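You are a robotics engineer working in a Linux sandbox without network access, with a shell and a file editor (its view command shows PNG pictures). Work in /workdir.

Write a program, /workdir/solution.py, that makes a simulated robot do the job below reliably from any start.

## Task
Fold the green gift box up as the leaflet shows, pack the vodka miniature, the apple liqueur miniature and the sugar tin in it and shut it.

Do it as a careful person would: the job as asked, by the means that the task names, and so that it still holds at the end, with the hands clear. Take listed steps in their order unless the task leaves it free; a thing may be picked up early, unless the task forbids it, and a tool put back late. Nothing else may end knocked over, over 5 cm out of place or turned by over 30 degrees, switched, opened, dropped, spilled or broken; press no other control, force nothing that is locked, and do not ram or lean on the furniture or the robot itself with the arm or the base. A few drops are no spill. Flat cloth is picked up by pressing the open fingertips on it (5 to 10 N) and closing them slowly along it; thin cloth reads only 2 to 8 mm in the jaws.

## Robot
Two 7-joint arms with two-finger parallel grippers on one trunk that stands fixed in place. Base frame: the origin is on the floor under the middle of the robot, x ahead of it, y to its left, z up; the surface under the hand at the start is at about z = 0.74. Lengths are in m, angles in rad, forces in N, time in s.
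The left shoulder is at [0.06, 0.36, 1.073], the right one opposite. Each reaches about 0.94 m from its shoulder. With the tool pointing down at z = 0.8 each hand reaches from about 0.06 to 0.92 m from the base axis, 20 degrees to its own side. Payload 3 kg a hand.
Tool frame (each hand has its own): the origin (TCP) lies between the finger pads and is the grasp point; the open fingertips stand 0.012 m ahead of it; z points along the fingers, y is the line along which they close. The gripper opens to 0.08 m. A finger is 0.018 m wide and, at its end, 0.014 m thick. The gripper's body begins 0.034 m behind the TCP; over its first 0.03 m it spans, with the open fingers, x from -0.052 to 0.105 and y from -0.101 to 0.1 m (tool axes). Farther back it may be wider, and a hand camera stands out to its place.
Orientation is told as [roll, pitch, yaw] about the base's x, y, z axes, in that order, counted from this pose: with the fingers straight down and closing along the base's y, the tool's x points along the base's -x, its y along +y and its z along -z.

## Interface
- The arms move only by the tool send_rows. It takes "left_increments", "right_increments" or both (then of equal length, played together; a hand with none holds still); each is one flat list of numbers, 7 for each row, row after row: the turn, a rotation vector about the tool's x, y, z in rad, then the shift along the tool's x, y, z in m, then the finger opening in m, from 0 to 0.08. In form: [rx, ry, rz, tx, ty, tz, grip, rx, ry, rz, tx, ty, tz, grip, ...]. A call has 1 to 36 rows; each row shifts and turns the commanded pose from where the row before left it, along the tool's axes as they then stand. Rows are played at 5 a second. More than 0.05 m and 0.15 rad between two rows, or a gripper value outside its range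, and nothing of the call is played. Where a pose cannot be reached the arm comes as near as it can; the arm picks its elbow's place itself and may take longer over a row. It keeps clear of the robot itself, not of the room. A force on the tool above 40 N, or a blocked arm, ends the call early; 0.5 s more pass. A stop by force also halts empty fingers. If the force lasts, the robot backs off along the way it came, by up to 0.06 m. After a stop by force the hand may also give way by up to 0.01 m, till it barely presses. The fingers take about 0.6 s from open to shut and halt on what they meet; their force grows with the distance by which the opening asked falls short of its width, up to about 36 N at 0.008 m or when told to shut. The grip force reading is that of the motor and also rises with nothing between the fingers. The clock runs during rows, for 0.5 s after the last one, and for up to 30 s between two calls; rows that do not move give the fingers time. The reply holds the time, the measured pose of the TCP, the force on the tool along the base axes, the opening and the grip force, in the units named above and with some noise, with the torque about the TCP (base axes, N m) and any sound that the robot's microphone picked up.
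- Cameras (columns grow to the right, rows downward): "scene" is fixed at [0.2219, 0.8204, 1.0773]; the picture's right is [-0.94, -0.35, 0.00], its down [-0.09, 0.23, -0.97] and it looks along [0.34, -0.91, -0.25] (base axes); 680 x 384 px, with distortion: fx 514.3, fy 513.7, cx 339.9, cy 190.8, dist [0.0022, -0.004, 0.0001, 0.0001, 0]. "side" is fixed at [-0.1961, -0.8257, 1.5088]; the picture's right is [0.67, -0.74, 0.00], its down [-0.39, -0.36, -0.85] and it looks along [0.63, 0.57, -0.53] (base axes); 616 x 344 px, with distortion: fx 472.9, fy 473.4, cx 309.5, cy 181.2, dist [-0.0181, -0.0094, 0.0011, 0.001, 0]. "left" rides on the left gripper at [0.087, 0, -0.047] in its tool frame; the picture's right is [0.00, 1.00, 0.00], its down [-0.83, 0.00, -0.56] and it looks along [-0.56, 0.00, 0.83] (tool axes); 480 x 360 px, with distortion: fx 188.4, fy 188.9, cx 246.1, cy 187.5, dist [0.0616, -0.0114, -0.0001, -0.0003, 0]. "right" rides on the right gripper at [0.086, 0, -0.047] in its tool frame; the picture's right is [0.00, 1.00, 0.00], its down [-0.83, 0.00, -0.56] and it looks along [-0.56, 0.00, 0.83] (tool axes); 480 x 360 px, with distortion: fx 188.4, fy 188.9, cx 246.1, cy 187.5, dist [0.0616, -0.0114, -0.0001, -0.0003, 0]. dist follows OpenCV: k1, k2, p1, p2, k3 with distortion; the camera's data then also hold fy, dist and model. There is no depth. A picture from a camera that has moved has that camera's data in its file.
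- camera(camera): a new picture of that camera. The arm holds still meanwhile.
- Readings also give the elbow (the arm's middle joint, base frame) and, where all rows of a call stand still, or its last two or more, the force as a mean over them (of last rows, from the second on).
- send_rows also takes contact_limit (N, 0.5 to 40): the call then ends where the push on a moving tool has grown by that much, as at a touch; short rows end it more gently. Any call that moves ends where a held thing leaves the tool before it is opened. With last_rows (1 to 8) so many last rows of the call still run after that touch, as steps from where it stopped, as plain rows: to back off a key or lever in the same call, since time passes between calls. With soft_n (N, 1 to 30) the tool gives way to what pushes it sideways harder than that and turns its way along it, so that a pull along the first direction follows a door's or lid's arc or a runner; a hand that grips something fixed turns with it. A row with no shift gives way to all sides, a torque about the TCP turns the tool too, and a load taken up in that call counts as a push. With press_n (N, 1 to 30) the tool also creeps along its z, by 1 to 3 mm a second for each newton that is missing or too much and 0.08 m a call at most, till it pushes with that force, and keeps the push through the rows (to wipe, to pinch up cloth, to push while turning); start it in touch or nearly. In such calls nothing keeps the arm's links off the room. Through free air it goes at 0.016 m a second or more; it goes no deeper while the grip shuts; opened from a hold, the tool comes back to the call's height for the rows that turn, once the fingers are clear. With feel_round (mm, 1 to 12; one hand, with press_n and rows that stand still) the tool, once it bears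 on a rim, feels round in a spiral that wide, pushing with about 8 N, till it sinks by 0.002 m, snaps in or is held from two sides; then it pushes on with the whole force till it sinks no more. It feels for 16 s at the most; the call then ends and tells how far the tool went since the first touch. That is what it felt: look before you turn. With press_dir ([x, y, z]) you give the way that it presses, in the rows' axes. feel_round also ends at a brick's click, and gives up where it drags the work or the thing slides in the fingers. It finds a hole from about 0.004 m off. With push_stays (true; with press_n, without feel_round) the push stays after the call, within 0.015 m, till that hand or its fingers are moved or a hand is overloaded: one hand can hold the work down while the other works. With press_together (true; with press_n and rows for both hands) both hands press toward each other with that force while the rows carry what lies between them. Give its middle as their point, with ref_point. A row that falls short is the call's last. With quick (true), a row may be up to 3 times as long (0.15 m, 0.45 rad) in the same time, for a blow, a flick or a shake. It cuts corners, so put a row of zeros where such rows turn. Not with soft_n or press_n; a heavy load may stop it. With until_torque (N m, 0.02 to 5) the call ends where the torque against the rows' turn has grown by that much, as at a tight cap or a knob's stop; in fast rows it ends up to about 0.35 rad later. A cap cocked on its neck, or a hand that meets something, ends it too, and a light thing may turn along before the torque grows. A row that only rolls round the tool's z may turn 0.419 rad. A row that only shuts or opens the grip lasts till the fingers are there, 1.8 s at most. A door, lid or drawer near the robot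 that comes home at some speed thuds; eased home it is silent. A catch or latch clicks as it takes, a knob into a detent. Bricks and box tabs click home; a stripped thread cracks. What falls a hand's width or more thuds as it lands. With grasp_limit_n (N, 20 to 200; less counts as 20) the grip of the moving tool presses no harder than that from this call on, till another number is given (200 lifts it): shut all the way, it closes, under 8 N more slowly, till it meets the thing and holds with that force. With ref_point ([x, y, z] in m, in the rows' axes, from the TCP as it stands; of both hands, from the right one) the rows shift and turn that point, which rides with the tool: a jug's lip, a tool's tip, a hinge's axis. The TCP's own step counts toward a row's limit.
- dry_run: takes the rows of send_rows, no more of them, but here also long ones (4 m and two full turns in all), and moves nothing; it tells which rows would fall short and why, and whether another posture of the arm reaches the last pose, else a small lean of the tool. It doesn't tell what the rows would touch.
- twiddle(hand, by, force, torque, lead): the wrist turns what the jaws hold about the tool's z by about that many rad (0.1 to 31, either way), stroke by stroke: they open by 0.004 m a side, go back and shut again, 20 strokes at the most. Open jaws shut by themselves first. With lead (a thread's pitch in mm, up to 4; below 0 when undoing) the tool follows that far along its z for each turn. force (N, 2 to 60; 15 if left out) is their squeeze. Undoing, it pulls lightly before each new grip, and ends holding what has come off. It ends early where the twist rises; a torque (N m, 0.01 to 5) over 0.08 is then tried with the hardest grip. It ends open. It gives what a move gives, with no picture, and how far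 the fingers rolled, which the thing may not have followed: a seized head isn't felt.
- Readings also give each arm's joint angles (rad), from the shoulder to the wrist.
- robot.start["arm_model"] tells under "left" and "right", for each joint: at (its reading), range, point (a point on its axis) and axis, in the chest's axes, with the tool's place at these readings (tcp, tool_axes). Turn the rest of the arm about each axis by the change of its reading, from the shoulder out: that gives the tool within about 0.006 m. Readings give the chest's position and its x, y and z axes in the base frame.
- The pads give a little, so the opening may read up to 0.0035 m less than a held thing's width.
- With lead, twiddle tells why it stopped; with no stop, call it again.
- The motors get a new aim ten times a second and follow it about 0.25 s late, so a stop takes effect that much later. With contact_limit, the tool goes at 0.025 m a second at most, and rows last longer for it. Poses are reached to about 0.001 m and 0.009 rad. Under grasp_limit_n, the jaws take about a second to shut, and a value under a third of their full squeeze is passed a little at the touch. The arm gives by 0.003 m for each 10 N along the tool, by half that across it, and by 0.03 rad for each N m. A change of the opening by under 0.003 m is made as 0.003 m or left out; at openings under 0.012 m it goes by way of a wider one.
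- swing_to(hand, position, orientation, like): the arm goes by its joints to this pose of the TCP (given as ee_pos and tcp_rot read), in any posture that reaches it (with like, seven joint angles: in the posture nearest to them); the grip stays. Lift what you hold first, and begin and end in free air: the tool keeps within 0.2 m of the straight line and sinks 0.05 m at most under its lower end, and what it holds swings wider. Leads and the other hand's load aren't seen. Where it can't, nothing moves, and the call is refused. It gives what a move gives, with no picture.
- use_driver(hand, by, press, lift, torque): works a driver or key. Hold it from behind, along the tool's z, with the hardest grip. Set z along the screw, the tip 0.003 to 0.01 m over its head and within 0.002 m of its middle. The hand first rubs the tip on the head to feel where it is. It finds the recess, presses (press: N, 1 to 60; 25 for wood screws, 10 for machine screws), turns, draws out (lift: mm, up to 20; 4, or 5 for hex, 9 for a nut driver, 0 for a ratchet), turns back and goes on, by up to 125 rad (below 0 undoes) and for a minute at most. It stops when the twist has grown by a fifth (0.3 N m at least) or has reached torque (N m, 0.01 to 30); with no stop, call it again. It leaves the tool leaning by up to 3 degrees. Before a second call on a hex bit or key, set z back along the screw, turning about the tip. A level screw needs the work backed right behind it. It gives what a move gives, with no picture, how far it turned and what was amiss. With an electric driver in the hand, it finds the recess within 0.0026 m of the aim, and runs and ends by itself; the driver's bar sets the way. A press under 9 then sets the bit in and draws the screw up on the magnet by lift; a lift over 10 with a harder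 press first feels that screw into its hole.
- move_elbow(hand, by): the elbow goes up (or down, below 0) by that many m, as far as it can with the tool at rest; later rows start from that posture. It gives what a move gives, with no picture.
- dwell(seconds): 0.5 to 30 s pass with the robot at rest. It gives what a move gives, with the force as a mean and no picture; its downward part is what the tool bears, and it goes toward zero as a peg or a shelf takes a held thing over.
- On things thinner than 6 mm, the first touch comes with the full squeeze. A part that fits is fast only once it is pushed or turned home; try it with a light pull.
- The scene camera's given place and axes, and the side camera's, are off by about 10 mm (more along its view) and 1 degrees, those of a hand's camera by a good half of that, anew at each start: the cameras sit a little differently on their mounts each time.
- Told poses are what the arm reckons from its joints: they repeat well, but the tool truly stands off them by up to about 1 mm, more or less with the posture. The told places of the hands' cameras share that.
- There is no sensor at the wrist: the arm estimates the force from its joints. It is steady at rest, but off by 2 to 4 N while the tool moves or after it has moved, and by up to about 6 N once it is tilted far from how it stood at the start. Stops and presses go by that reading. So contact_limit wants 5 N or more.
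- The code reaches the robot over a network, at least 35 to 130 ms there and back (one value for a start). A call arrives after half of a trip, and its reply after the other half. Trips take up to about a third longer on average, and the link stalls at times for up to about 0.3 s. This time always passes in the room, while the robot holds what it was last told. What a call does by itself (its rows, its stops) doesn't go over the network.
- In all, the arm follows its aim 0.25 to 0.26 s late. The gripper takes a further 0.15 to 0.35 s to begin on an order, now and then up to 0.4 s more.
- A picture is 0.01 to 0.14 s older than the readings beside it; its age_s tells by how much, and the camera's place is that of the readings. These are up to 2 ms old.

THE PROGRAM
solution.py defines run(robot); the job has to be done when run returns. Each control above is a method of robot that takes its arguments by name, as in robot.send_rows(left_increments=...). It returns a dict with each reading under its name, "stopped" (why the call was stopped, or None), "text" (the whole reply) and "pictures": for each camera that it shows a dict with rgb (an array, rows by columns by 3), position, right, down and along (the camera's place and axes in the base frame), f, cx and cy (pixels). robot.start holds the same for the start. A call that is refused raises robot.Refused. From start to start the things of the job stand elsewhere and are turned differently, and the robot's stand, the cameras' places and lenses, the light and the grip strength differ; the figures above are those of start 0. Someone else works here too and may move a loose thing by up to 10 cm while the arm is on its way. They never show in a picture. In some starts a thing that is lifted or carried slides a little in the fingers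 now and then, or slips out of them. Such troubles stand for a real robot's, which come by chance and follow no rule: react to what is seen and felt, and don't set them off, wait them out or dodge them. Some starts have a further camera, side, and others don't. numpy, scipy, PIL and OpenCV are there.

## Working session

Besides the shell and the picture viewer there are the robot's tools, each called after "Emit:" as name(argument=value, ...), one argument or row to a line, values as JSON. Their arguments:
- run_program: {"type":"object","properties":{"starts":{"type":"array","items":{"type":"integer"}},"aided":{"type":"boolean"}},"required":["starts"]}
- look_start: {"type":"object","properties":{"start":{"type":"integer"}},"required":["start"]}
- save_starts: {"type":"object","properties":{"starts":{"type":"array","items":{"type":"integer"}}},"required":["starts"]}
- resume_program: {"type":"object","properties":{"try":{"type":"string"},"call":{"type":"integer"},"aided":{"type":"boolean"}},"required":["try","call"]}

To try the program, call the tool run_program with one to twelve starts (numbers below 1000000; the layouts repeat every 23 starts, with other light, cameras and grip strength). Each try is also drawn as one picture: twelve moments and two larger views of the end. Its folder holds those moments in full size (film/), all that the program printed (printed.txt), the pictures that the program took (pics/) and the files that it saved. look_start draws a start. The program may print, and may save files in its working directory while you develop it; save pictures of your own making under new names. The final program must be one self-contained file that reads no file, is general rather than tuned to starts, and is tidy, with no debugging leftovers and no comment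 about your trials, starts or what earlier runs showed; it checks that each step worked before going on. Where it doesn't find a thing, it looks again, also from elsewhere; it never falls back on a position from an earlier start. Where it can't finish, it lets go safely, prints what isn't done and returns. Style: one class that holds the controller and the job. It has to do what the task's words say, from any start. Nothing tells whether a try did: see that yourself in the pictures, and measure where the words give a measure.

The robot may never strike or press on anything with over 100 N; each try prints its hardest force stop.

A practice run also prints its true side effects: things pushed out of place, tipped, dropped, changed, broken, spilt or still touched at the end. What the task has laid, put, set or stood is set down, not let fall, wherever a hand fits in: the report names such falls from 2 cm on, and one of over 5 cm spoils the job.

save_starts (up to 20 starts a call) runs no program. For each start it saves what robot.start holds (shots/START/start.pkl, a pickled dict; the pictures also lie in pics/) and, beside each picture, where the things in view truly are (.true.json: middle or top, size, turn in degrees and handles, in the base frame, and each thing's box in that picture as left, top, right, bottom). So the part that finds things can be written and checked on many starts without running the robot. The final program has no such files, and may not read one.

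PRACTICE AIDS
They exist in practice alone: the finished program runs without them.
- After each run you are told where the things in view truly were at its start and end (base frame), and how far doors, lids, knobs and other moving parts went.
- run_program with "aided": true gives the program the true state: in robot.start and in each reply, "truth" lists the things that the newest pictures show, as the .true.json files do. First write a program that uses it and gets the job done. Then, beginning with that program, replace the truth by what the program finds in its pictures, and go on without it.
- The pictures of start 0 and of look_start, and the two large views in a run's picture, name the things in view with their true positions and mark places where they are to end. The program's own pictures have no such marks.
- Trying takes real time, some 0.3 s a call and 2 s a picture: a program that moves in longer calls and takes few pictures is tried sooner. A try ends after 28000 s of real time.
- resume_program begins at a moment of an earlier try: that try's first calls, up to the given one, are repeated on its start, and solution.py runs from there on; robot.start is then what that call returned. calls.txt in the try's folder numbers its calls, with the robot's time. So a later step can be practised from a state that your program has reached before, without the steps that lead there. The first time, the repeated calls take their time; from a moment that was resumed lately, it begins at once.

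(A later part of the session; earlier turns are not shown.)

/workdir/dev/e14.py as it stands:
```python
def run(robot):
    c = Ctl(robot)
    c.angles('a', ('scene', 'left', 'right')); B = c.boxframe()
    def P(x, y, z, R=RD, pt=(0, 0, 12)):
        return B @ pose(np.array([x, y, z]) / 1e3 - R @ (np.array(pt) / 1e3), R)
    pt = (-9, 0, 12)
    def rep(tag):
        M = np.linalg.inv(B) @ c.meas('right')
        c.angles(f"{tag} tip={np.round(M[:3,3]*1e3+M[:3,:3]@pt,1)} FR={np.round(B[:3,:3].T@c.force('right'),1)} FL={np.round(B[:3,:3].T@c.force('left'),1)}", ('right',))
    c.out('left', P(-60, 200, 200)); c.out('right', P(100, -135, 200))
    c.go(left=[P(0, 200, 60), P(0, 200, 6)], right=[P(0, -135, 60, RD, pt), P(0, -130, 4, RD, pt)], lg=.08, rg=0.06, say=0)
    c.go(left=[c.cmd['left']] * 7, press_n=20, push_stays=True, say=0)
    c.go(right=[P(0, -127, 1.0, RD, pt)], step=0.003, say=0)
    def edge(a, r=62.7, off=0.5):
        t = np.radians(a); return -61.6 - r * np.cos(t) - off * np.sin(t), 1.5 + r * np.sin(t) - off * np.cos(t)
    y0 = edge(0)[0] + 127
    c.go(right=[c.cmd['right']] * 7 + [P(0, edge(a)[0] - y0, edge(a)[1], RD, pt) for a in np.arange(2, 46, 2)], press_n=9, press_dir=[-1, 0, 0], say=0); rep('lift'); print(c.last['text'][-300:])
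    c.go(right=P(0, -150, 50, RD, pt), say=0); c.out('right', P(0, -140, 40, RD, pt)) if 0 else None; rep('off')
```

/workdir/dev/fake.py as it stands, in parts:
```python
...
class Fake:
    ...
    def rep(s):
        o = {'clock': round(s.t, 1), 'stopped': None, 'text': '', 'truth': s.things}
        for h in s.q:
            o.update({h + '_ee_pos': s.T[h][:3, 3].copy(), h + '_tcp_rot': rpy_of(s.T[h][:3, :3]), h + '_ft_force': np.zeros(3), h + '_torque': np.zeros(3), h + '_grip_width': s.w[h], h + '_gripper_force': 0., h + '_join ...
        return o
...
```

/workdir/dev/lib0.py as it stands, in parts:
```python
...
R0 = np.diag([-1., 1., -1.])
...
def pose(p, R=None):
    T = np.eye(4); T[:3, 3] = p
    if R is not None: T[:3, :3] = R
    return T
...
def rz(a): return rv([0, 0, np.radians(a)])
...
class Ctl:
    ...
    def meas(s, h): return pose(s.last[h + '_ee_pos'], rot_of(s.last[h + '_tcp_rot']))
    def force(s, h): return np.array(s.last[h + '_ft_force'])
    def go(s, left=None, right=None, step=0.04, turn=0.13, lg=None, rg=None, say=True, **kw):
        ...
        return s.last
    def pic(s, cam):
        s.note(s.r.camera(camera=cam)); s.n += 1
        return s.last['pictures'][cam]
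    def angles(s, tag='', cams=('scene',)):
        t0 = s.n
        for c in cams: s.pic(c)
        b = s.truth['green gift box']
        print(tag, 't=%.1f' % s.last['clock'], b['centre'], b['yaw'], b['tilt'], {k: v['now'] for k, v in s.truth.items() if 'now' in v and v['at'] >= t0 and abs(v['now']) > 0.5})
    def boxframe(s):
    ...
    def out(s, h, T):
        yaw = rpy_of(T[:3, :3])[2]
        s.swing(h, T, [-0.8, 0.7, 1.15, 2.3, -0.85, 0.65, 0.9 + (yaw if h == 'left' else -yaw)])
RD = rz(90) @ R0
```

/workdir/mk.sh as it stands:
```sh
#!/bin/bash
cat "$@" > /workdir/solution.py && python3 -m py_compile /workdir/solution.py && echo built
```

```bash
cd /workdir && python3 - <<'E'
s=open('/workdir/dev/lib0.py').read()
s=s.replace("    def pic(s, cam):","    def sync(s, *hs):\n        for h in hs: s.cmd[h] = s.meas(h)\n    def pic(s, cam):")
open('/workdir/dev/lib0.py','w').write(s)
s=open('/workdir/dev/e14.py').read()
s=s.replace("""c.out('right', P(0, -140, 40, RD, pt)) if 0 else None; rep('off')""","""c.sync('right'); rep('off')
    c.go(right=[P(0, -135, 20, RD, pt), P(0, -128, 3, RD, pt)], say=0)
    def path(a):
        t = np.radians(a)
        if a >= 90: r = 50; return P(0, -61.6 - r * np.cos(t) - 1.5 * np.sin(t), 1.5 + r * np.sin(t) - 1.5 * np.cos(t), RD, pt)
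        y, z = edge(a, 62.7, 1.5); return P(0, y, z - np.interp(a, [15, 40, 90], [14, 10, 12.7]), RD, pt)
    a0 = 15
    for a1 in (100, 123, 146):
        c.go(right=[path(a) for a in np.linspace(a0, a1, (a1 - a0) // 7 + 1)], step=0.012, say=0); rep(a1)
        a0 = int(0.5 * a1) - 5
        c.go(right=[path(a) for a in np.linspace(a1, a0, 7)[1:]], step=0.02, say=0); rep('rest')""")
open('/workdir/dev/e14.py','w').write(s)
E
./mk.sh dev/lib0.py dev/e14.py && python3 dev/fake.py 15 18 22 6 7
```

```text
built
15 calls 25 t 37

18 calls 25 t 37
   call 14: reach err 0 near (0.0, 'l5a', 'l6') low (48.3, 'right', 'body')
   call 16: reach err 0 near (0.0, 'l5a', 'l6') low (52.0, 'left', 'body')
   call 18: reach err 0 near (0.0, 'l5a', 'l6') low (52.0, 'left', 'body')
   call 20: reach err 0 near (0.0, 'l5a', 'l6') low (52.0, 'left', 'body')
   call 22: reach err 0 near (0.0, 'l5a', 'l6') low (52.0, 'left', 'body')
   call 24: reach err 0 near (0.0, 'l5a', 'l6') low (52.0, 'left', 'body')
22 calls 25 t 37

6 calls 25 t 37

7 calls 25 t 37
   call 14: reach err 0 near (0.0, 'l5a', 'l6') low (48.3, 'right', 'body')
   call 16: reach err 0 near (0.0, 'l5a', 'l6') low (52.0, 'left', 'body')
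   call 18: reach err 0 near (0.0, 'l5a', 'l6') low (52.0, 'left', 'body')
   call 20: reach err 0 near (0.0, 'l5a', 'l6') low (52.0, 'left', 'body')
   call 22: reach err 0 near (0.0, 'l5a', 'l6') low (52.0, 'left', 'body')
   call 24: reach err 0 near (0.0, 'l5a', 'l6') low (52.0, 'left', 'body')
```

Emit:
run_program(
  starts=[18],
  aided=true,
)

```text
start 18: the program crashed; ended at 24 s after 14 calls; force stops 0; side effects: gift box lid is still touched; picture: runs/032_start18/film.png
truly, at the start (base frame, m): green gift box middle [0.527, 0.011, 0.741], turned -107.0 degrees; vodka miniature middle [0.395, -0.251, 0.75], turned 137.0 degrees; green gift box inside top [0.531, 0.009, 0.743], turned -107.0 degrees; apple liqueur miniature middle [0.617, -0.219, 0.75], turned -60.0 degrees; sugar tin middle [0.645, 0.323, 0.749], turned -124.0 degrees; green gift box left inner wall middle [0.587, 0.206, 0.741], turned to 0.0 degrees (shut 90.0, open 0.0); green gift box left wall top middle [0.577, 0.173, 0.741], turned to 0.0 degrees (shut 90.0, open 0.0); green gift box right inner wall middle [0.467, -0.185, 0.741], turned to 0.0 degrees (shut 90.0, open 0.0); green gift box left outer wall middle [0.567, 0.14, 0.741], turned to 0.0 degrees (shut 90.0, open 0.0); green gift box right wall top middle [0.477, -0.152, 0.741], turned to 0.0 degrees (shut 90.0, open 0.0); green gift box left front ear middle [0.477, 0.159, 0.741], turned to -0.0 degrees (shut 90.0, open 0.0); green gift box right back ear middle [0.577, -0.138, 0.741], turned to 0.0 degrees (shut 90.0, open 0.0); green gift box right outer wall middle [0.487, -0.119, 0.741], turned to 0.0 degrees (shut 90.0, open 0.0); green gift box left back ear middle [0.652, 0.105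, 0.741], turned to 0.0 degrees (shut 90.0, open 0.0); green gift box right lid wing middle [0.67, -0.154, 0.741], turned to 0.0 degrees (shut 90.0, open 0.0); green gift box right front ear middle [0.402, -0.084, 0.741], turned to -0.0 degrees (shut 90.0, open 0.0)
truly, at the end (base frame, m): green gift box middle [0.531, 0.009, 0.742], turned -107.0 degrees; vodka miniature middle [0.395, -0.251, 0.75], turned 137.0 degrees; green gift box inside top [0.535, 0.008, 0.743], turned -107.0 degrees; apple liqueur miniature middle [0.617, -0.219, 0.75], turned -60.0 degrees; sugar tin middle [0.645, 0.323, 0.749], turned -124.0 degrees; green gift box lid middle [0.707, -0.045, 0.741], turned to 0.2 degrees (shut 90.0, open 0.0); green gift box front wall middle [0.443, 0.036, 0.742], turned to 0.4 degrees (shut 90.0, open 0.0); green gift box tuck flap middle [0.791, -0.071, 0.741], turned to 0.0 degrees (shut 90.0, open 0.0); green gift box back wall middle [0.62, -0.019, 0.742], turned to -0.3 degrees (shut 90.0, open 0.0); green gift box left lid wing middle [0.742, 0.065, 0.742], turned to 0.0 degrees (shut 90.0, open 0.0); green gift box right lid wing middle [0.674, -0.156, 0.742], turned to 0.0 degrees (shut 90.0, open 0.0); green gift box left front ear middle [0.481, 0.158, 0.742], turned to -0.0 degrees (shut 90.0, open 0.0); green gift box right front ear middle [0.406, -0.086, 0.742], turned to -0.0 degrees (shut 90.0, open 0.0); green gift box left back ear middle [0.656, 0.104, 0.742], turned to 0.0 degrees (shut 90.0, open 0.0); green gift box right back ear middle [0.581, -0.14, 0.742], turned to 0.0 degrees (shut 90.0, open 0.0); green gift box left outer wall middle [0.571, 0.138, 0.742], turned to -0.0 degrees (shut 90.0, open 0.0)
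truly, parts that move: green gift box left inner wall turns from 90 (shut) to 0 (open) degrees: 0 at the start, 0 to 0 on the way, 0 at the end; green gift box left wall top turns from 90 (shut) to 0 (open) degrees: 0 at the start, 0 to 0 on the way, 0 at the end; green gift box right inner wall turns from 90 (shut) to 0 (open) degrees: 0 at the start, 0 to 0 on the way, 0 at the end; green gift box left outer wall turns from 90 (shut) to 0 (open) degrees: 0 at the start, 0 to 0 on the way, -0 at the end; green gift box right wall top turns from 90 (shut) to 0 (open) degrees: 0 at the start, 0 to 0 on the way, 0 at the end; green gift box left front ear turns from 90 (shut) to 0 (open) degrees: -0 at the start, -0 to -0 on the way, -0 at the end; green gift box right back ear turns from 90 (shut) to 0 (open) degrees: 0 at the start, 0 to 0 on the way, 0 at the end; green gift box right outer wall turns from 90 (shut) to 0 (open) degrees: 0 at the start, 0 to 0 on the way, -0 at the end
a t=0.0 [0.527, 0.011, 0.741] -107.0 0 {}
lift tip=[   0.8 -105.5   29.1] FR=[-0.6  0.6  2.3] FL=[ 1.3  4.7 20.3] t=17.9 [0.531, 0.009, 0.742] -107.0 0 {}
taken
off tip=[   0.2 -150.6   49.8] FR=[1.1 0.4 0.7] FL=[ 1.7  4.8 20.2] t=19.9 [0.531, 0.009, 0.742] -107.0 0 {}
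clock: 23.9
left_ee_pos: [0.7223, -0.0499, 0.7552]
left_tcp_rot: [0.0, -0.012, -0.295]
left_ft_force: [4.2, -2.9, 20.1]
left_still pressing with: 20
left_torque: [0.31, 0.32, 0.01]
left_grip_width: 0.08
left_gripper_force: 0.1
left_joint angles: [0.436, 1.222, 0.213, 0.955, -0.244, 0.976, 0.351]
left_elbow: [0.3468, 0.207, 1.106]
right_ee_pos: [0.4147, 0.0454, 0.7844]
right_tcp_rot: [-0.004, 0.0, -0.302]
right_ft_force: [-2.2, -0.8, 1.4]
right_torque: [0.01, -0.27, 0.1]
right_grip_width: 0.0601
right_gripper_force: 0.0
right_joint angles: [0.068, 0.681, 0.724, 2.176, -0.845, 0.595, 1.724]
right_elbow: [0.303, -0.2891, 1.2798]
right hand out of reach, approached as far as the arm can: row 6 (row 6: the arm would meet the other arm; short by 0.007 m and 0.0 rad)
right joints allow a turn about the tool's z of: [0.873, -1.745]
chest position: [-0.0005, 0.0001, 1.073]
chest axes: [[1.0, 0.0, 0.0004], [0.0, 1.0, 0.0], [-0.0004, 0.0, 1.0]]
short
```

```bash
cd /workdir
cat > dev/e14.py <<'E'
def run(robot):
    c = Ctl(robot)
    c.angles('a', ('scene', 'left', 'right')); B = c.boxframe()
    def P(x, y, z, R=RD, pt=(0, 0, 12)):
        return B @ pose(np.array([x, y, z]) / 1e3 - R @ (np.array(pt) / 1e3), R)
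    H, K = ('left', 'right') if B[1, 1] > 0 else ('right', 'left')
    sg = 1 if K == 'right' else -1
    RK = R0 if sg < 0 else rz(180) @ R0
    W = 30; pt = (0, -sg * (W / 2 + 14), 12); X = 22 * sg
    def go(h, way, g=None, **kw): return c.go(**{h: way, h[0] + 'g': g}, say=0, **kw)
    def rep(tag):
        M = np.linalg.inv(B) @ c.meas(K)
        c.angles(f"{tag} tip={np.round(M[:3,3]*1e3+M[:3,:3]@pt,1)} w={c.last[K+'_grip_width']} FK={np.round(B[:3,:3].T@c.force(K),1)} FH={np.round(B[:3,:3].T@c.force(H),1)}", (K,))
    c.out(H, P(-60 * sg, 150, 200)); c.out(K, P(100 * sg, -135, 200, RK))
    c.go(**{H: [P(0, 150, 60), P(0, 150, 5)], K: [P(X, -135, 60, RK, pt), P(X, -131, 4, RK, pt)], H[0] + 'g': .08, K[0] + 'g': W / 1e3}, say=0)
    go(H, [c.cmd[H]] * 7, press_n=20, push_stays=True)
    y = -127; go(K, P(X, y, 1.0, RK, pt), step=0.003); w0 = c.last[K + '_grip_width']
    def load(): return (w0 - c.last[K + '_grip_width']) / 0.00015
    log = []
    for i in range(10):
        n = load()
        if n > 6.2: break
        y += 1.5 if n < 1.5 else max(0.4, (7 - n) / 2.5); go(K, P(X, y, 1.0, RK, pt), step=0.003); log.append((round(y, 1), round(load(), 1)))
    print(log)
    def edge(a, r=62.7, off=0.5):
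        t = np.radians(a); return -61.6 - r * np.cos(t) - off * np.sin(t), 1.5 + r * np.sin(t) - off * np.cos(t)
    pre = y + 124.3
    for a0, a1 in ((0, 12), (12, 26), (26, 45)):
        go(K, [P(X, edge(a)[0] + pre, edge(a)[1], RK, pt) for a in np.linspace(a0, a1, 5)[1:]], step=0.004); rep(a1)
    go(K, P(X, -140, 50, RK, pt)); rep('off')
    go(K, [P(X, -135, 20, RK, pt), P(X, -128, 3, RK, pt)])
    def path(a):
        t = np.radians(a)
        if a >= 90: r = 50; return P(X, -61.6 - r * np.cos(t) - 1.5 * np.sin(t), 1.5 + r * np.sin(t) - 1.5 * np.cos(t), RK, pt)
        y, z = edge(a, 62.7, 1.5); return P(X, y, z - np.interp(a, [15, 40, 90], [14, 10, 12.7]), RK, pt)
    a0 = 15
    for a1 in (100, 123, 146):
        go(K, [path(a) for a in np.linspace(a0, a1, (a1 - a0) // 7 + 1)], step=0.012); rep(a1)
        a0 = int(0.45 * a1) - 5
        go(K, [path(a) for a in np.linspace(a1, a0, 7)[1:]], step=0.02); rep('rest')
E
./mk.sh dev/lib0.py dev/e14.py && python3 dev/fake.py 15 18 22 6 7
```

```text
built
15 calls 39 t 44
   call 28: reach err 0 near (0.4, 'l5b', 'body') low (48.3, 'right', 'body')
   call 30: reach err 0 near (0.5, 'l5b', 'body') low (51.0, 'left', 'body')
   call 32: reach err 0 near (0.7, 'l5b', 'body') low (51.0, 'left', 'body')
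   call 34: reach err 0 near (0.5, 'l5b', 'body') low (51.0, 'left', 'body')
   call 36: reach err 0 near (0.0, 'cam', 'body') low (51.0, 'left', 'body')
   call 38: reach err 0 near (0.0, 'cam', 'body') low (51.0, 'left', 'body')
18 calls 39 t 44
   call 32: reach err 0 near (6.7, 'l7', 'l5b') low (51.0, 'right', 'body')
   call 34: reach err 0 near (6.8, 'l7', 'l5b') low (51.0, 'right', 'body')
   call 36: reach err 0 near (0.0, 'body', 'cam') low (51.0, 'right', 'body')
   call 38: reach err 0 near (0.0, 'body', 'cam') low (51.0, 'right', 'body')
22 calls 39 t 44
   call 28: reach err 0 near (7.8, 'l7', 'l5b') low (48.3, 'left', 'body')
   call 30: reach err 0 near (10.0, 'l7', 'l5b') low (51.0, 'right', 'body')
   call 32: reach err 0 near (0.0, 'l7', 'l5b') low (51.0, 'right', 'body')
   call 34: reach err 0 near (0.0, 'l7', 'l5b') low (51.0, 'right', 'body')
   call 36: reach err 0 near (0.0, 'body', 'cam') low (51.0, 'right', 'body')
   call 38: reach err 0 near (0.0, 'body', 'cam') low (51.0, 'right', 'body')
6 calls 39 t 44
   call 28: reach err 0 near (5.3, 'l5b', 'body') low (48.3, 'right', 'body')
   call 30: reach err 0 near (5.4, 'l5b', 'body') low (51.0, 'left', 'body')
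   call 32: reach err 0 near (5.6, 'l5b', 'body') low (51.0, 'left', 'body')
   call 34: reach err 0 near (5.4, 'l5b', 'body') low (51.0, 'left', 'body')
   call 36: reach err 0 near (0.0, 'cam', 'body') low (51.0, 'left', 'body')
   call 38: reach err 0 near (0.0, 'cam', 'body') low (51.0, 'left', 'body')
7 calls 39 t 44
   call 32: reach err 0 near (12.3, 'body', 'cam') low (51.0, 'right', 'body')
   call 34: reach err 0 near (14.7, 'body', 'cam') low (51.0, 'right', 'body')
   call 36: reach err 0 near (0.0, 'body', 'cam') low (51.0, 'right', 'body')
   call 38: reach err 0 near (0.0, 'body', 'cam') low (51.0, 'right', 'body')
```

```bash
cd /workdir && python3 - <<'E'
s=open('dev/e14.py').read()
s=s.replace("c.out(H, P(-60 * sg, 150, 200))","RH = RK @ rz(180); c.out(H, P(-60 * sg, 185, 200, RH))").replace("H: [P(0, 150, 60), P(0, 150, 5)]","H: [P(-X, 185, 60, RH), P(-X, 185, 5, RH)]")
open('dev/e14.py','w').write(s)
E
./mk.sh dev/lib0.py dev/e14.py && python3 dev/fake.py 15 18 22 6 7
```

```text
built
15 calls 39 t 44

18 calls 39 t 44

22 calls 39 t 44

6 calls 39 t 44

7 calls 39 t 44
```

Emit:
run_program(
  starts=[15,18,6],
  aided=true,
)

```text
start 15: the program ran to its end; ended at 49 s after 36 calls; force stops 0; side effects: gift box lid is still touched; picture: runs/033_start15/film.png
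truly, at the start (base frame, m): green gift box middle [0.491, 0.072, 0.741], turned -87.0 degrees; vodka miniature middle [0.456, -0.221, 0.75], turned -141.0 degrees; green gift box inside top [0.495, 0.072, 0.743], turned -87.0 degrees; apple liqueur miniature middle [0.648, -0.145, 0.75], turned 180.0 degrees; sugar tin middle [0.75, 0.375, 0.749], turned 60.0 degrees; green gift box left wall top middle [0.481, 0.241, 0.741], turned to 0.0 degrees (shut 90.0, open 0.0); green gift box left inner wall middle [0.478, 0.275, 0.741], turned to 0.0 degrees (shut 90.0, open 0.0); green gift box left outer wall middle [0.483, 0.206, 0.741], turned to 0.0 degrees (shut 90.0, open 0.0); green gift box left front ear middle [0.392, 0.193, 0.741], turned to -0.0 degrees (shut 90.0, open 0.0); green gift box left back ear middle [0.575, 0.204, 0.741], turned to 0.0 degrees (shut 90.0, open 0.0); green gift box right inner wall middle [0.503, -0.132, 0.741], turned to 0.0 degrees (shut 90.0, open 0.0); green gift box right wall top middle [0.501, -0.098, 0.741], turned to 0.0 degrees (shut 90.0, open 0.0); green gift box right back ear middle [0.59, -0.05, 0.741], turned to 0.0 degrees (shut 90.0, open 0.0); green gift box right outer wall middle [0.499, -0.063, 0.741], turned to 0.0 degrees (shut 90.0, open 0.0); green gift box left lid wing middle [0.669, 0.198, 0.741], turned to 0.0 degrees (shut 90.0, open 0.0); green gift box front wall middle [0.398, 0.066, 0.741], turned to 0.0 degrees (shut 90.0, open 0.0)
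truly, at the end (base frame, m): green gift box middle [0.496, 0.072, 0.742], turned -87.0 degrees; vodka miniature middle [0.456, -0.221, 0.75], turned -141.0 degrees; green gift box inside top [0.5, 0.072, 0.743], turned -87.0 degrees; apple liqueur miniature middle [0.648, -0.145, 0.75], turned 180.0 degrees; sugar tin middle [0.75, 0.375, 0.749], turned 60.0 degrees; green gift box lid middle [0.68, 0.083, 0.741], turned to 0.7 degrees (shut 90.0, open 0.0); green gift box front wall middle [0.404, 0.067, 0.742], turned to 0.7 degrees (shut 90.0, open 0.0); green gift box tuck flap middle [0.768, 0.088, 0.742], turned to 0.0 degrees (shut 90.0, open 0.0); green gift box left lid wing middle [0.675, 0.198, 0.742], turned to 0.1 degrees (shut 90.0, open 0.0); green gift box back wall middle [0.589, 0.078, 0.742], turned to -1.0 degrees (shut 90.0, open 0.0); green gift box right front ear middle [0.412, -0.06, 0.742], turned to -0.0 degrees (shut 90.0, open 0.0); green gift box right lid wing middle [0.688, -0.032, 0.742], turned to 0.1 degrees (shut 90.0, open 0.0); green gift box left back ear middle [0.58, 0.205, 0.742], turned to 0.0 degrees (shut 90.0, open 0.0); green gift box left front ear middle [0.397, 0.194, 0.742], turned to -0.0 degrees (shut 90.0, open 0.0); green gift box right back ear middle [0.595, -0.05, 0.742], turned to 0.0 degrees (shut 90.0, open 0.0); green gift box right outer wall middle [0.504, -0.063, 0.742], turned to -0.0 degrees (shut 90.0, open 0.0)
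truly, parts that move: green gift box left wall top turns from 90 (shut) to 0 (open) degrees: 0 at the start, 0 to 0 on the way, 0 at the end; green gift box left inner wall turns from 90 (shut) to 0 (open) degrees: 0 at the start, 0 to 0 on the way, 0 at the end; green gift box left outer wall turns from 90 (shut) to 0 (open) degrees: 0 at the start, 0 to 0 on the way, 0 at the end; green gift box left front ear turns from 90 (shut) to 0 (open) degrees: -0 at the start, -0 to -0 on the way, -0 at the end; green gift box left back ear turns from 90 (shut) to 0 (open) degrees: 0 at the start, 0 to 0 on the way, 0 at the end; green gift box right inner wall turns from 90 (shut) to 0 (open) degrees: 0 at the start, 0 to 0 on the way, 0 at the end; green gift box right wall top turns from 90 (shut) to 0 (open) degrees: 0 at the start, 0 to 0 on the way, 0 at the end; green gift box right back ear turns from 90 (shut) to 0 (open) degrees: 0 at the start, 0 to 0 on the way, 0 at the end
a t=0.0 [0.491, 0.072, 0.741] -87.0 0 {}
[(-125.5, 0.0), (-124.0, 1.3), (-122.5, 2.7), (-120.8, 3.3), (-119.3, 6.0), (-118.9, 6.0), (-118.5, 7.3)]
12 tip=[  22.3 -120.9   14. ] w=0.0283 FK=[ 1.1 -8.5  0.5] FH=[-4.5  1.4 19. ] t=19.8 [0.494, 0.072, 0.746] -87.0 3 {'lid': 1.4, 'back wall': 1.9}
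26 tip=[  22.1 -118.2   28.3] w=0.0278 FK=[  2.5 -13.6   0.8] FH=[-4.2  2.  18.9] t=21.7 [0.494, 0.072, 0.752] -87.0 7 {'front wall': 1.6, 'lid': 2.4, 'back wall': 4.6}
45 tip=[  21.8 -109.3   45.4] w=0.0265 FK=[  4.1 -22.    4.3] FH=[-4.4  6.6 21. ] t=24.0 [0.497, 0.072, 0.752] -87.0 9 {'front wall': 13.4, 'back wall': 9.3}
off tip=[  22.5 -139.8   50.1] w=0.0298 FK=[-0.6  0.4  2.3] FH=[-4.1  5.8 21.2] t=26.1 [0.496, 0.072, 0.742] -87.0 0 {'front wall': 0.7, 'lid': 0.8, 'back wall': -1.1}
100 tip=[ 22.  -54.1  51. ] w=0.0298 FK=[-0.7 -1.4  0.6] FH=[-4.1  7.8 19.2] t=32.2 [0.496, 0.072, 0.742] -87.0 0 {'front wall': 0.7, 'lid': 0.7, 'back wall': -1.1}
rest tip=[  22.8 -110.4   30.7] w=0.0298 FK=[-0.1 -1.6  2. ] FH=[-4.1  7.9 19.1] t=35.1 [0.496, 0.072, 0.742] -87.0 0 {'front wall': 0.7, 'lid': 0.7, 'back wall': -1.1}
123 tip=[ 22.4 -35.7  44.6] w=0.0298 FK=[-0.1 -0.1  0.2] FH=[-4.3  7.5 19.4] t=39.0 [0.496, 0.072, 0.742] -87.0 0 {'front wall': 0.7, 'lid': 0.7, 'back wall': -1.0}
rest tip=[  22.5 -102.6   38.2] w=0.0298 FK=[-0.9 -0.5  1.2] FH=[-3.9  7.8 18.9] t=41.9 [0.496, 0.072, 0.742] -87.0 0 {'front wall': 0.7, 'lid': 0.7, 'back wall': -1.0}
146 tip=[ 22.1 -20.6  30.5] w=0.0298 FK=[ 1.1 -1.3  0.3] FH=[-4.2  7.8 18.8] t=46.2 [0.496, 0.072, 0.742] -87.0 0 {'front wall': 0.7, 'lid': 0.7, 'back wall': -1.0}
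rest tip=[ 22.5 -94.5  43.6] w=0.0298 FK=[-0.4 -0.3  1.3] FH=[-4.4  7.5 19.3] t=49.1 [0.496, 0.072, 0.742] -87.0 0 {'front wall': 0.7, 'lid': 0.7, 'back wall': -1.0}

start 18: the program ran to its end; ended at 47 s after 34 calls; force stops 0; side effects: gift box lid is still touched; picture: runs/033_start18/film.png
truly, at the start (base frame, m): green gift box middle [0.527, 0.011, 0.741], turned -107.0 degrees; vodka miniature middle [0.395, -0.251, 0.75], turned 137.0 degrees; green gift box inside top [0.531, 0.009, 0.743], turned -107.0 degrees; apple liqueur miniature middle [0.617, -0.219, 0.75], turned -60.0 degrees; sugar tin middle [0.645, 0.323, 0.749], turned -124.0 degrees; green gift box left inner wall middle [0.587, 0.206, 0.741], turned to 0.0 degrees (shut 90.0, open 0.0); green gift box left wall top middle [0.577, 0.173, 0.741], turned to 0.0 degrees (shut 90.0, open 0.0); green gift box right inner wall middle [0.467, -0.185, 0.741], turned to 0.0 degrees (shut 90.0, open 0.0); green gift box left outer wall middle [0.567, 0.14, 0.741], turned to 0.0 degrees (shut 90.0, open 0.0); green gift box right wall top middle [0.477, -0.152, 0.741], turned to 0.0 degrees (shut 90.0, open 0.0); green gift box left front ear middle [0.477, 0.159, 0.741], turned to -0.0 degrees (shut 90.0, open 0.0); green gift box right back ear middle [0.577, -0.138, 0.741], turned to 0.0 degrees (shut 90.0, open 0.0); green gift box right outer wall middle [0.487, -0.119, 0.741], turned to 0.0 degrees (shut 90.0, open 0.0); green gift box left back ear middle [0.652, 0.105, 0.741], turned to 0.0 degrees (shut 90.0, open 0.0); green gift box right lid wing middle [0.67, -0.154, 0.741], turned to 0.0 degrees (shut 90.0, open 0.0); green gift box right front ear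 middle [0.402, -0.084, 0.741], turned to -0.0 degrees (shut 90.0, open 0.0)
truly, at the end (base frame, m): green gift box middle [0.533, 0.009, 0.742], turned -107.0 degrees; vodka miniature middle [0.395, -0.251, 0.75], turned 137.0 degrees; green gift box inside top [0.536, 0.008, 0.743], turned -107.0 degrees; apple liqueur miniature middle [0.617, -0.219, 0.75], turned -60.0 degrees; sugar tin middle [0.645, 0.323, 0.749], turned -124.0 degrees; green gift box lid middle [0.709, -0.045, 0.741], turned to 0.4 degrees (shut 90.0, open 0.0); green gift box front wall middle [0.444, 0.037, 0.742], turned to 0.6 degrees (shut 90.0, open 0.0); green gift box tuck flap middle [0.793, -0.07, 0.742], turned to 0.0 degrees (shut 90.0, open 0.0); green gift box right lid wing middle [0.676, -0.155, 0.742], turned to 0.2 degrees (shut 90.0, open 0.0); green gift box back wall middle [0.622, -0.018, 0.742], turned to -0.6 degrees (shut 90.0, open 0.0); green gift box left front ear middle [0.482, 0.158, 0.742], turned to -0.0 degrees (shut 90.0, open 0.0); green gift box left lid wing middle [0.744, 0.065, 0.742], turned to 0.1 degrees (shut 90.0, open 0.0); green gift box right back ear middle [0.583, -0.139, 0.742], turned to 0.0 degrees (shut 90.0, open 0.0); green gift box right front ear middle [0.408, -0.086, 0.742], turned to -0.0 degrees (shut 90.0, open 0.0); green gift box left back ear middle [0.658, 0.104, 0.742], turned to 0.0 degrees (shut 90.0, open 0.0); green gift box left outer wall middle [0.572, 0.138, 0.742], turned to 0.0 degrees (shut 90.0, open 0.0)
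truly, parts that move: green gift box left inner wall turns from 90 (shut) to 0 (open) degrees: 0 at the start, 0 to 0 on the way, 0 at the end; green gift box left wall top turns from 90 (shut) to 0 (open) degrees: 0 at the start, 0 to 0 on the way, -0 at the end; green gift box right inner wall turns from 90 (shut) to 0 (open) degrees: 0 at the start, 0 to 0 on the way, 0 at the end; green gift box left outer wall turns from 90 (shut) to 0 (open) degrees: 0 at the start, 0 to 0 on the way, 0 at the end; green gift box right wall top turns from 90 (shut) to 0 (open) degrees: 0 at the start, 0 to 0 on the way, 0 at the end; green gift box left front ear turns from 90 (shut) to 0 (open) degrees: -0 at the start, -0 to -0 on the way, -0 at the end; green gift box right back ear turns from 90 (shut) to 0 (open) degrees: 0 at the start, 0 to 0 on the way, 0 at the end; green gift box right outer wall turns from 90 (shut) to 0 (open) degrees: 0 at the start, 0 to 0 on the way, 0 at the end
a t=0.0 [0.527, 0.011, 0.741] -107.0 0 {}
[(-125.5, 0.0), (-124.0, 0.0), (-122.5, 4.7), (-121.6, 4.7), (-120.6, 7.3)]
12 tip=[ -22.4 -121.3   14.5] w=0.0285 FK=[-0.9 -4.5  1.1] FH=[ 3.6 -2.4 21.7] t=17.9 [0.529, 0.011, 0.747] -107.0 3 {'lid': 1.5, 'back wall': 2.0}
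26 tip=[ -22.  -118.7   28.3] w=0.0277 FK=[ -1.2 -11.    0.7] FH=[ 2.4 -0.6 20.3] t=19.8 [0.529, 0.01, 0.752] -107.0 7 {'lid': 2.7, 'back wall': 4.4, 'front wall': 1.3}
45 tip=[ -22.3 -109.    45.5] w=0.0261 FK=[ -1.6 -15.6   2.5] FH=[ 2.3  6.4 19.7] t=22.0 [0.534, 0.009, 0.754] -107.0 10 {'lid': 1.3, 'back wall': 9.1, 'front wall': 8.8}
off tip=[ -22.5 -139.5   50.9] w=0.03 FK=[0.2 2.4 1.8] FH=[ 2.5  5.2 20.1] t=23.9 [0.533, 0.009, 0.742] -107.0 0 {'back wall': -0.6, 'front wall': 0.6}
100 tip=[-22.4 -54.5  52. ] w=0.03 FK=[2.1 2.  1.1] FH=[ 2.6  4.8 20.3] t=29.9 [0.533, 0.009, 0.742] -107.0 0 {'back wall': -0.6, 'front wall': 0.6}
rest tip=[ -21.9 -110.6   31.6] w=0.03 FK=[1.  1.6 0. ] FH=[ 2.3  4.9 20.3] t=32.8 [0.533, 0.009, 0.742] -107.0 0 {'back wall': -0.6, 'front wall': 0.6}
123 tip=[-22.3 -35.8  45.1] w=0.03 FK=[2.  1.1 1.8] FH=[ 2.1  4.7 20. ] t=36.6 [0.533, 0.009, 0.742] -107.0 0 {'back wall': -0.6, 'front wall': 0.6}
rest tip=[ -21.9 -103.4   38.3] w=0.03 FK=[1.  3.1 1.2] FH=[ 2.2  4.4 20.5] t=39.5 [0.533, 0.009, 0.742] -107.0 0 {'back wall': -0.6, 'front wall': 0.6}
146 tip=[-21.8 -20.8  31.1] w=0.03 FK=[ 0.6 -0.   0.1] FH=[ 2.5  4.2 20.4] t=43.7 [0.533, 0.009, 0.742] -107.0 0 {'back wall': -0.6, 'front wall': 0.6}
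rest tip=[-22.6 -94.   44.1] w=0.03 FK=[0.6 1.7 0.1] FH=[ 2.2  4.5 20.4] t=46.5 [0.533, 0.009, 0.742] -107.0 0 {'back wall': -0.6, 'front wall': 0.6}

start 6: the program ran to its end; ended at 47 s after 35 calls; force stops 0; side effects: gift box lid is still touched; picture: runs/033_start6/film.png
truly, at the start (base frame, m): green gift box middle [0.564, -0.011, 0.741], turned -76.0 degrees; vodka miniature middle [0.47, -0.333, 0.75], turned -119.0 degrees; green gift box inside top [0.568, -0.01, 0.743], turned -76.0 degrees; apple liqueur miniature middle [0.737, -0.268, 0.75], turned -115.0 degrees; sugar tin middle [0.526, 0.3, 0.749], turned 44.0 degrees; green gift box left wall top middle [0.524, 0.154, 0.741], turned to 0.0 degrees (shut 90.0, open 0.0); green gift box left inner wall middle [0.516, 0.187, 0.741], turned to 0.0 degrees (shut 90.0, open 0.0); green gift box left outer wall middle [0.533, 0.12, 0.741], turned to 0.0 degrees (shut 90.0, open 0.0); green gift box left front ear middle [0.445, 0.091, 0.741], turned to -0.0 degrees (shut 90.0, open 0.0); green gift box left back ear middle [0.624, 0.134, 0.741], turned to 0.0 degrees (shut 90.0, open 0.0); green gift box right inner wall middle [0.612, -0.21, 0.741], turned to 0.0 degrees (shut 90.0, open 0.0); green gift box right front ear middle [0.505, -0.157, 0.741], turned to -0.0 degrees (shut 90.0, open 0.0); green gift box right wall top middle [0.604, -0.177, 0.741], turned to 0.0 degrees (shut 90.0, open 0.0); green gift box right outer wall middle [0.596, -0.143, 0.741], turned to 0.0 degrees (shut 90.0, open 0.0); green gift box front wall middle [0.474, -0.033, 0.741], turned to 0.0 degrees (shut 90.0, open 0.0); green gift box left lid wing middle [0.717, 0.144, 0.741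], turned to 0.0 degrees (shut 90.0, open 0.0)
truly, at the end (base frame, m): green gift box middle [0.57, -0.011, 0.742], turned -76.0 degrees; vodka miniature middle [0.47, -0.333, 0.75], turned -119.0 degrees; green gift box inside top [0.574, -0.01, 0.743], turned -76.0 degrees; apple liqueur miniature middle [0.737, -0.268, 0.75], turned -115.0 degrees; sugar tin middle [0.526, 0.3, 0.749], turned 44.0 degrees; green gift box lid middle [0.75, 0.033, 0.741], turned to 0.4 degrees (shut 90.0, open 0.0); green gift box front wall middle [0.48, -0.032, 0.742], turned to 0.7 degrees (shut 90.0, open 0.0); green gift box tuck flap middle [0.835, 0.054, 0.742], turned to 0.0 degrees (shut 90.0, open 0.0); green gift box left lid wing middle [0.723, 0.145, 0.742], turned to 0.2 degrees (shut 90.0, open 0.0); green gift box back wall middle [0.661, 0.011, 0.742], turned to -0.6 degrees (shut 90.0, open 0.0); green gift box right front ear middle [0.511, -0.156, 0.742], turned to -0.0 degrees (shut 90.0, open 0.0); green gift box right lid wing middle [0.778, -0.079, 0.742], turned to 0.1 degrees (shut 90.0, open 0.0); green gift box left back ear middle [0.629, 0.135, 0.742], turned to 0.0 degrees (shut 90.0, open 0.0); green gift box left front ear middle [0.451, 0.092, 0.742], turned to -0.0 degrees (shut 90.0, open 0.0); green gift box right back ear middle [0.689, -0.113, 0.742], turned to 0.0 degrees (shut 90.0, open 0.0); green gift box right outer wall middle [0.602, -0.142, 0.742], turned to 0.6 degrees (shut 90.0, open 0.0)
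truly, parts that move: green gift box left wall top turns from 90 (shut) to 0 (open) degrees: 0 at the start, 0 to 0 on the way, 0 at the end; green gift box left inner wall turns from 90 (shut) to 0 (open) degrees: 0 at the start, 0 to 0 on the way, 0 at the end; green gift box left outer wall turns from 90 (shut) to 0 (open) degrees: 0 at the start, 0 to 0.2 on the way, 0.2 at the end; green gift box left front ear turns from 90 (shut) to 0 (open) degrees: -0 at the start, -0 to -0 on the way, -0 at the end; green gift box left back ear turns from 90 (shut) to 0 (open) degrees: 0 at the start, 0 to 0 on the way, 0 at the end; green gift box right inner wall turns from 90 (shut) to 0 (open) degrees: 0 at the start, 0 to 0 on the way, 0 at the end; green gift box right front ear turns from 90 (shut) to 0 (open) degrees: -0 at the start, -0 to -0 on the way, -0 at the end; green gift box right wall top turns from 90 (shut) to 0 (open) degrees: 0 at the start, -0.2 to 0 on the way, -0.2 at the end
a t=0.0 [0.564, -0.011, 0.741] -76.0 0 {}
[(-125.5, 0.0), (-124.0, 0.0), (-122.5, 3.3), (-121.0, 5.3), (-120.4, 5.3), (-119.7, 6.7)]
12 tip=[  22.  -121.2   12.9] w=0.0294 FK=[  1.5 -10.5  -2.3] FH=[-0.8  2.1 18.7] t=18.8 [0.567, -0.012, 0.746] -76.0 3 {'lid': 1.4, 'back wall': 1.9}
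26 tip=[  22.3 -118.1   27.7] w=0.0286 FK=[  0.4 -14.1  -1.9] FH=[-1.2  1.2 20.1] t=20.6 [0.568, -0.012, 0.751] -76.0 7 {'front wall': 1.8, 'lid': 2.3, 'back wall': 4.7}
45 tip=[  21.6 -108.4   44.6] w=0.0278 FK=[  1.9 -21.9   2.8] FH=[-1.9  7.2 20.9] t=22.9 [0.572, -0.01, 0.752] -76.0 10 {'front wall': 12.6, 'back wall': 9.4}
off tip=[  21.9 -140.1   49.5] w=0.0304 FK=[-0.9 -0.6 -1.4] FH=[-1.8  6.8 20. ] t=24.7 [0.571, -0.01, 0.742] -76.0 0 {'front wall': 0.7, 'back wall': -0.7}
100 tip=[ 21.7 -54.7  50.3] w=0.0304 FK=[-1.  -0.8  0.8] FH=[-1.9  5.8 20. ] t=30.7 [0.57, -0.011, 0.742] -76.0 0 {'right outer wall': 0.6, 'front wall': 0.7, 'back wall': -0.6}
rest tip=[  21.3 -110.4   30.5] w=0.0304 FK=[-2.4  0.6  0.1] FH=[-1.9  5.9 19.7] t=33.5 [0.57, -0.011, 0.742] -76.0 0 {'right outer wall': 0.6, 'front wall': 0.7, 'back wall': -0.6}
123 tip=[ 21.6 -35.5  43.8] w=0.0304 FK=[-0.8 -2.6  0. ] FH=[-1.9  5.6 20.1] t=37.3 [0.57, -0.011, 0.742] -76.0 0 {'right outer wall': 0.6, 'front wall': 0.7, 'back wall': -0.6}
rest tip=[  21.9 -103.4   37.3] w=0.0304 FK=[ 0.6  0.4 -0.9] FH=[-1.9  5.8 19.6] t=40.2 [0.57, -0.011, 0.742] -76.0 0 {'right outer wall': 0.6, 'front wall': 0.7, 'back wall': -0.6}
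146 tip=[ 22.1 -21.   29.6] w=0.0304 FK=[-1.4 -0.9 -1.7] FH=[-2.1  5.5 20.1] t=44.4 [0.57, -0.011, 0.742] -76.0 0 {'right outer wall': 0.6, 'front wall': 0.7, 'back wall': -0.6}
rest tip=[ 21.4 -94.3  43.2] w=0.0304 FK=[-1.5 -3.   0.6] FH=[-1.8  5.8 19.4] t=47.2 [0.57, -0.011, 0.742] -76.0 0 {'right outer wall': 0.6, 'front wall': 0.7, 'back wall': -0.6}
```

```bash
cd /workdir
cat > dev/e14.py <<'E'
def run(robot):
    c = Ctl(robot)
    c.angles('a', ('scene', 'left', 'right')); B = c.boxframe()
    def P(x, y, z, R=RD, pt=(0, 0, 12)):
        return B @ pose(np.array([x, y, z]) / 1e3 - R @ (np.array(pt) / 1e3), R)
    H, K = ('left', 'right') if B[1, 1] > 0 else ('right', 'left')
    sg = 1 if K == 'right' else -1
    RK = R0 if sg < 0 else rz(180) @ R0
    W = 40; pt = (0, -sg * (W / 2 + 14), 12); X = 25 * sg
    def go(h, way, g=None, **kw): return c.go(**{h: way, h[0] + 'g': g}, say=0, **kw)
    def rep(tag):
        M = np.linalg.inv(B) @ c.meas(K)
        c.angles(f"{tag} w={c.last[K+'_grip_width']} FK={np.round(B[:3,:3].T@c.force(K),1)} FH={np.round(B[:3,:3].T@c.force(H),1)}", (K,))
    RH = RK @ rz(180); c.out(H, P(-60 * sg, 100, 200, RH)); c.out(K, P(100 * sg, -135, 200, RK))
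    c.go(**{H: [P(-X, 58, 60, RH), P(-X, 58, 6, RH)], K: [P(X, -135, 60, RK, pt), P(X, -131, 4, RK, pt)], H[0] + 'g': .08, K[0] + 'g': W / 1e3}, say=0)
    go(H, P(-X, 58, -4, RH), step=0.003)
    pre = 5.
    go(K, [P(X, -128, 1.0, RK, pt), P(X, -124.3 + pre, 1.0, RK, pt)], step=0.002); rep('pre')
    def edge(a, r=62.7, off=0.5):
        t = np.radians(a); return -61.6 - r * np.cos(t) - off * np.sin(t), 1.5 + r * np.sin(t) - off * np.cos(t)
    for a0, a1 in ((0, 20), (20, 50)):
        go(K, [P(X, edge(a, 62.7 - pre)[0], edge(a, 62.7 - pre)[1], RK, pt) for a in np.linspace(a0, a1, 7)[1:]], step=0.004); rep(a1)
    go(K, P(X, -140, 50, RK, pt)); rep('off')
    go(H, [P(-X, 58, 12, RH), P(-X, 185, 12, RH), P(-X, 185, 6, RH)]); go(H, P(-X, 185, -4, RH), step=0.003)
    go(K, [P(X, -135, 20, RK, pt), P(X, -128, 6, RK, pt)])
    def path(a):
        t = np.radians(a)
        if a >= 90: r = 50; return P(X, -60 - r * np.cos(t) - 1.5 * np.sin(t), 1.5 + r * np.sin(t) - 1.5 * np.cos(t), RK, pt)
        y, z = edge(a, 62.7, 1.5); return P(X, y + 1.6, z - np.interp(a, [15, 40, 90], [11, 11, 12.7]), RK, pt)
    a0 = 15
    for a1 in (100, 123, 146):
        go(K, [path(a) for a in np.linspace(a0, a1, (a1 - a0) // 7 + 1)], step=0.012); rep(a1)
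        a0 = int(0.45 * a1) - 5
        go(K, [path(a) for a in np.linspace(a1, a0, 7)[1:]], step=0.02); rep('rest')
E
./mk.sh dev/lib0.py dev/e14.py && python3 dev/fake.py 15 18 22 6 7
```

```text
built
15 calls 30 t 41
   call 8: reach err 0 near (3.3, 'body', 'body') low (42.0, 'left', 'body')
   call 10: reach err 0 near (0.6, 'body', 'body') low (42.0, 'left', 'body')
   call 12: reach err 0 near (0.0, 'body', 'body') low (42.0, 'left', 'body')
   call 14: reach err 0 near (0.0, 'body', 'body') low (42.0, 'left', 'body')
18 calls 30 t 41
   call 8: reach err 0 near (11.3, 'body', 'body') low (42.0, 'right', 'body')
   call 10: reach err 0 near (8.1, 'body', 'body') low (42.0, 'right', 'body')
   call 12: reach err 0 near (0.0, 'body', 'body') low (42.0, 'right', 'body')
   call 14: reach err 0 near (3.1, 'body', 'body') low (42.0, 'right', 'body')
22 calls 30 t 41
   call 8: reach err 0 near (11.3, 'body', 'body') low (42.0, 'right', 'body')
   call 10: reach err 0 near (8.1, 'body', 'body') low (42.0, 'right', 'body')
   call 12: reach err 0 near (0.0, 'body', 'body') low (42.0, 'right', 'body')
   call 14: reach err 0 near (3.1, 'body', 'body') low (42.0, 'right', 'body')
6 calls 30 t 41
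   call 8: reach err 0 near (3.3, 'body', 'body') low (42.0, 'left', 'body')
   call 10: reach err 0 near (0.6, 'body', 'body') low (42.0, 'left', 'body')
   call 12: reach err 0 near (0.0, 'body', 'body') low (42.0, 'left', 'body')
   call 14: reach err 0 near (0.0, 'body', 'body') low (42.0, 'left', 'body')
7 calls 30 t 41
   call 8: reach err 0 near (11.3, 'body', 'body') low (42.0, 'right', 'body')
   call 10: reach err 0 near (8.1, 'body', 'body') low (42.0, 'right', 'body')
   call 12: reach err 0 near (0.0, 'body', 'body') low (42.0, 'right', 'body')
   call 14: reach err 0 near (3.1, 'body', 'body') low (42.0, 'right', 'body')
```

```bash
cd /workdir && sed -i 's/W = 40;/W = 76;/; s/X = 25 \* sg/X = 32 * sg/; s/-X, 58/-X, 62/g' dev/e14.py && ./mk.sh dev/lib0.py dev/e14.py && python3 dev/fake.py 15 18 22 6 7
```

```text
built
15 calls 30 t 41
   call 12: reach err 0 near (14.1, 'body', 'body') low (42.0, 'left', 'body')
18 calls 30 t 41

22 calls 30 t 41

6 calls 30 t 41
   call 12: reach err 0 near (14.1, 'body', 'body') low (42.0, 'left', 'body')
7 calls 30 t 41
```

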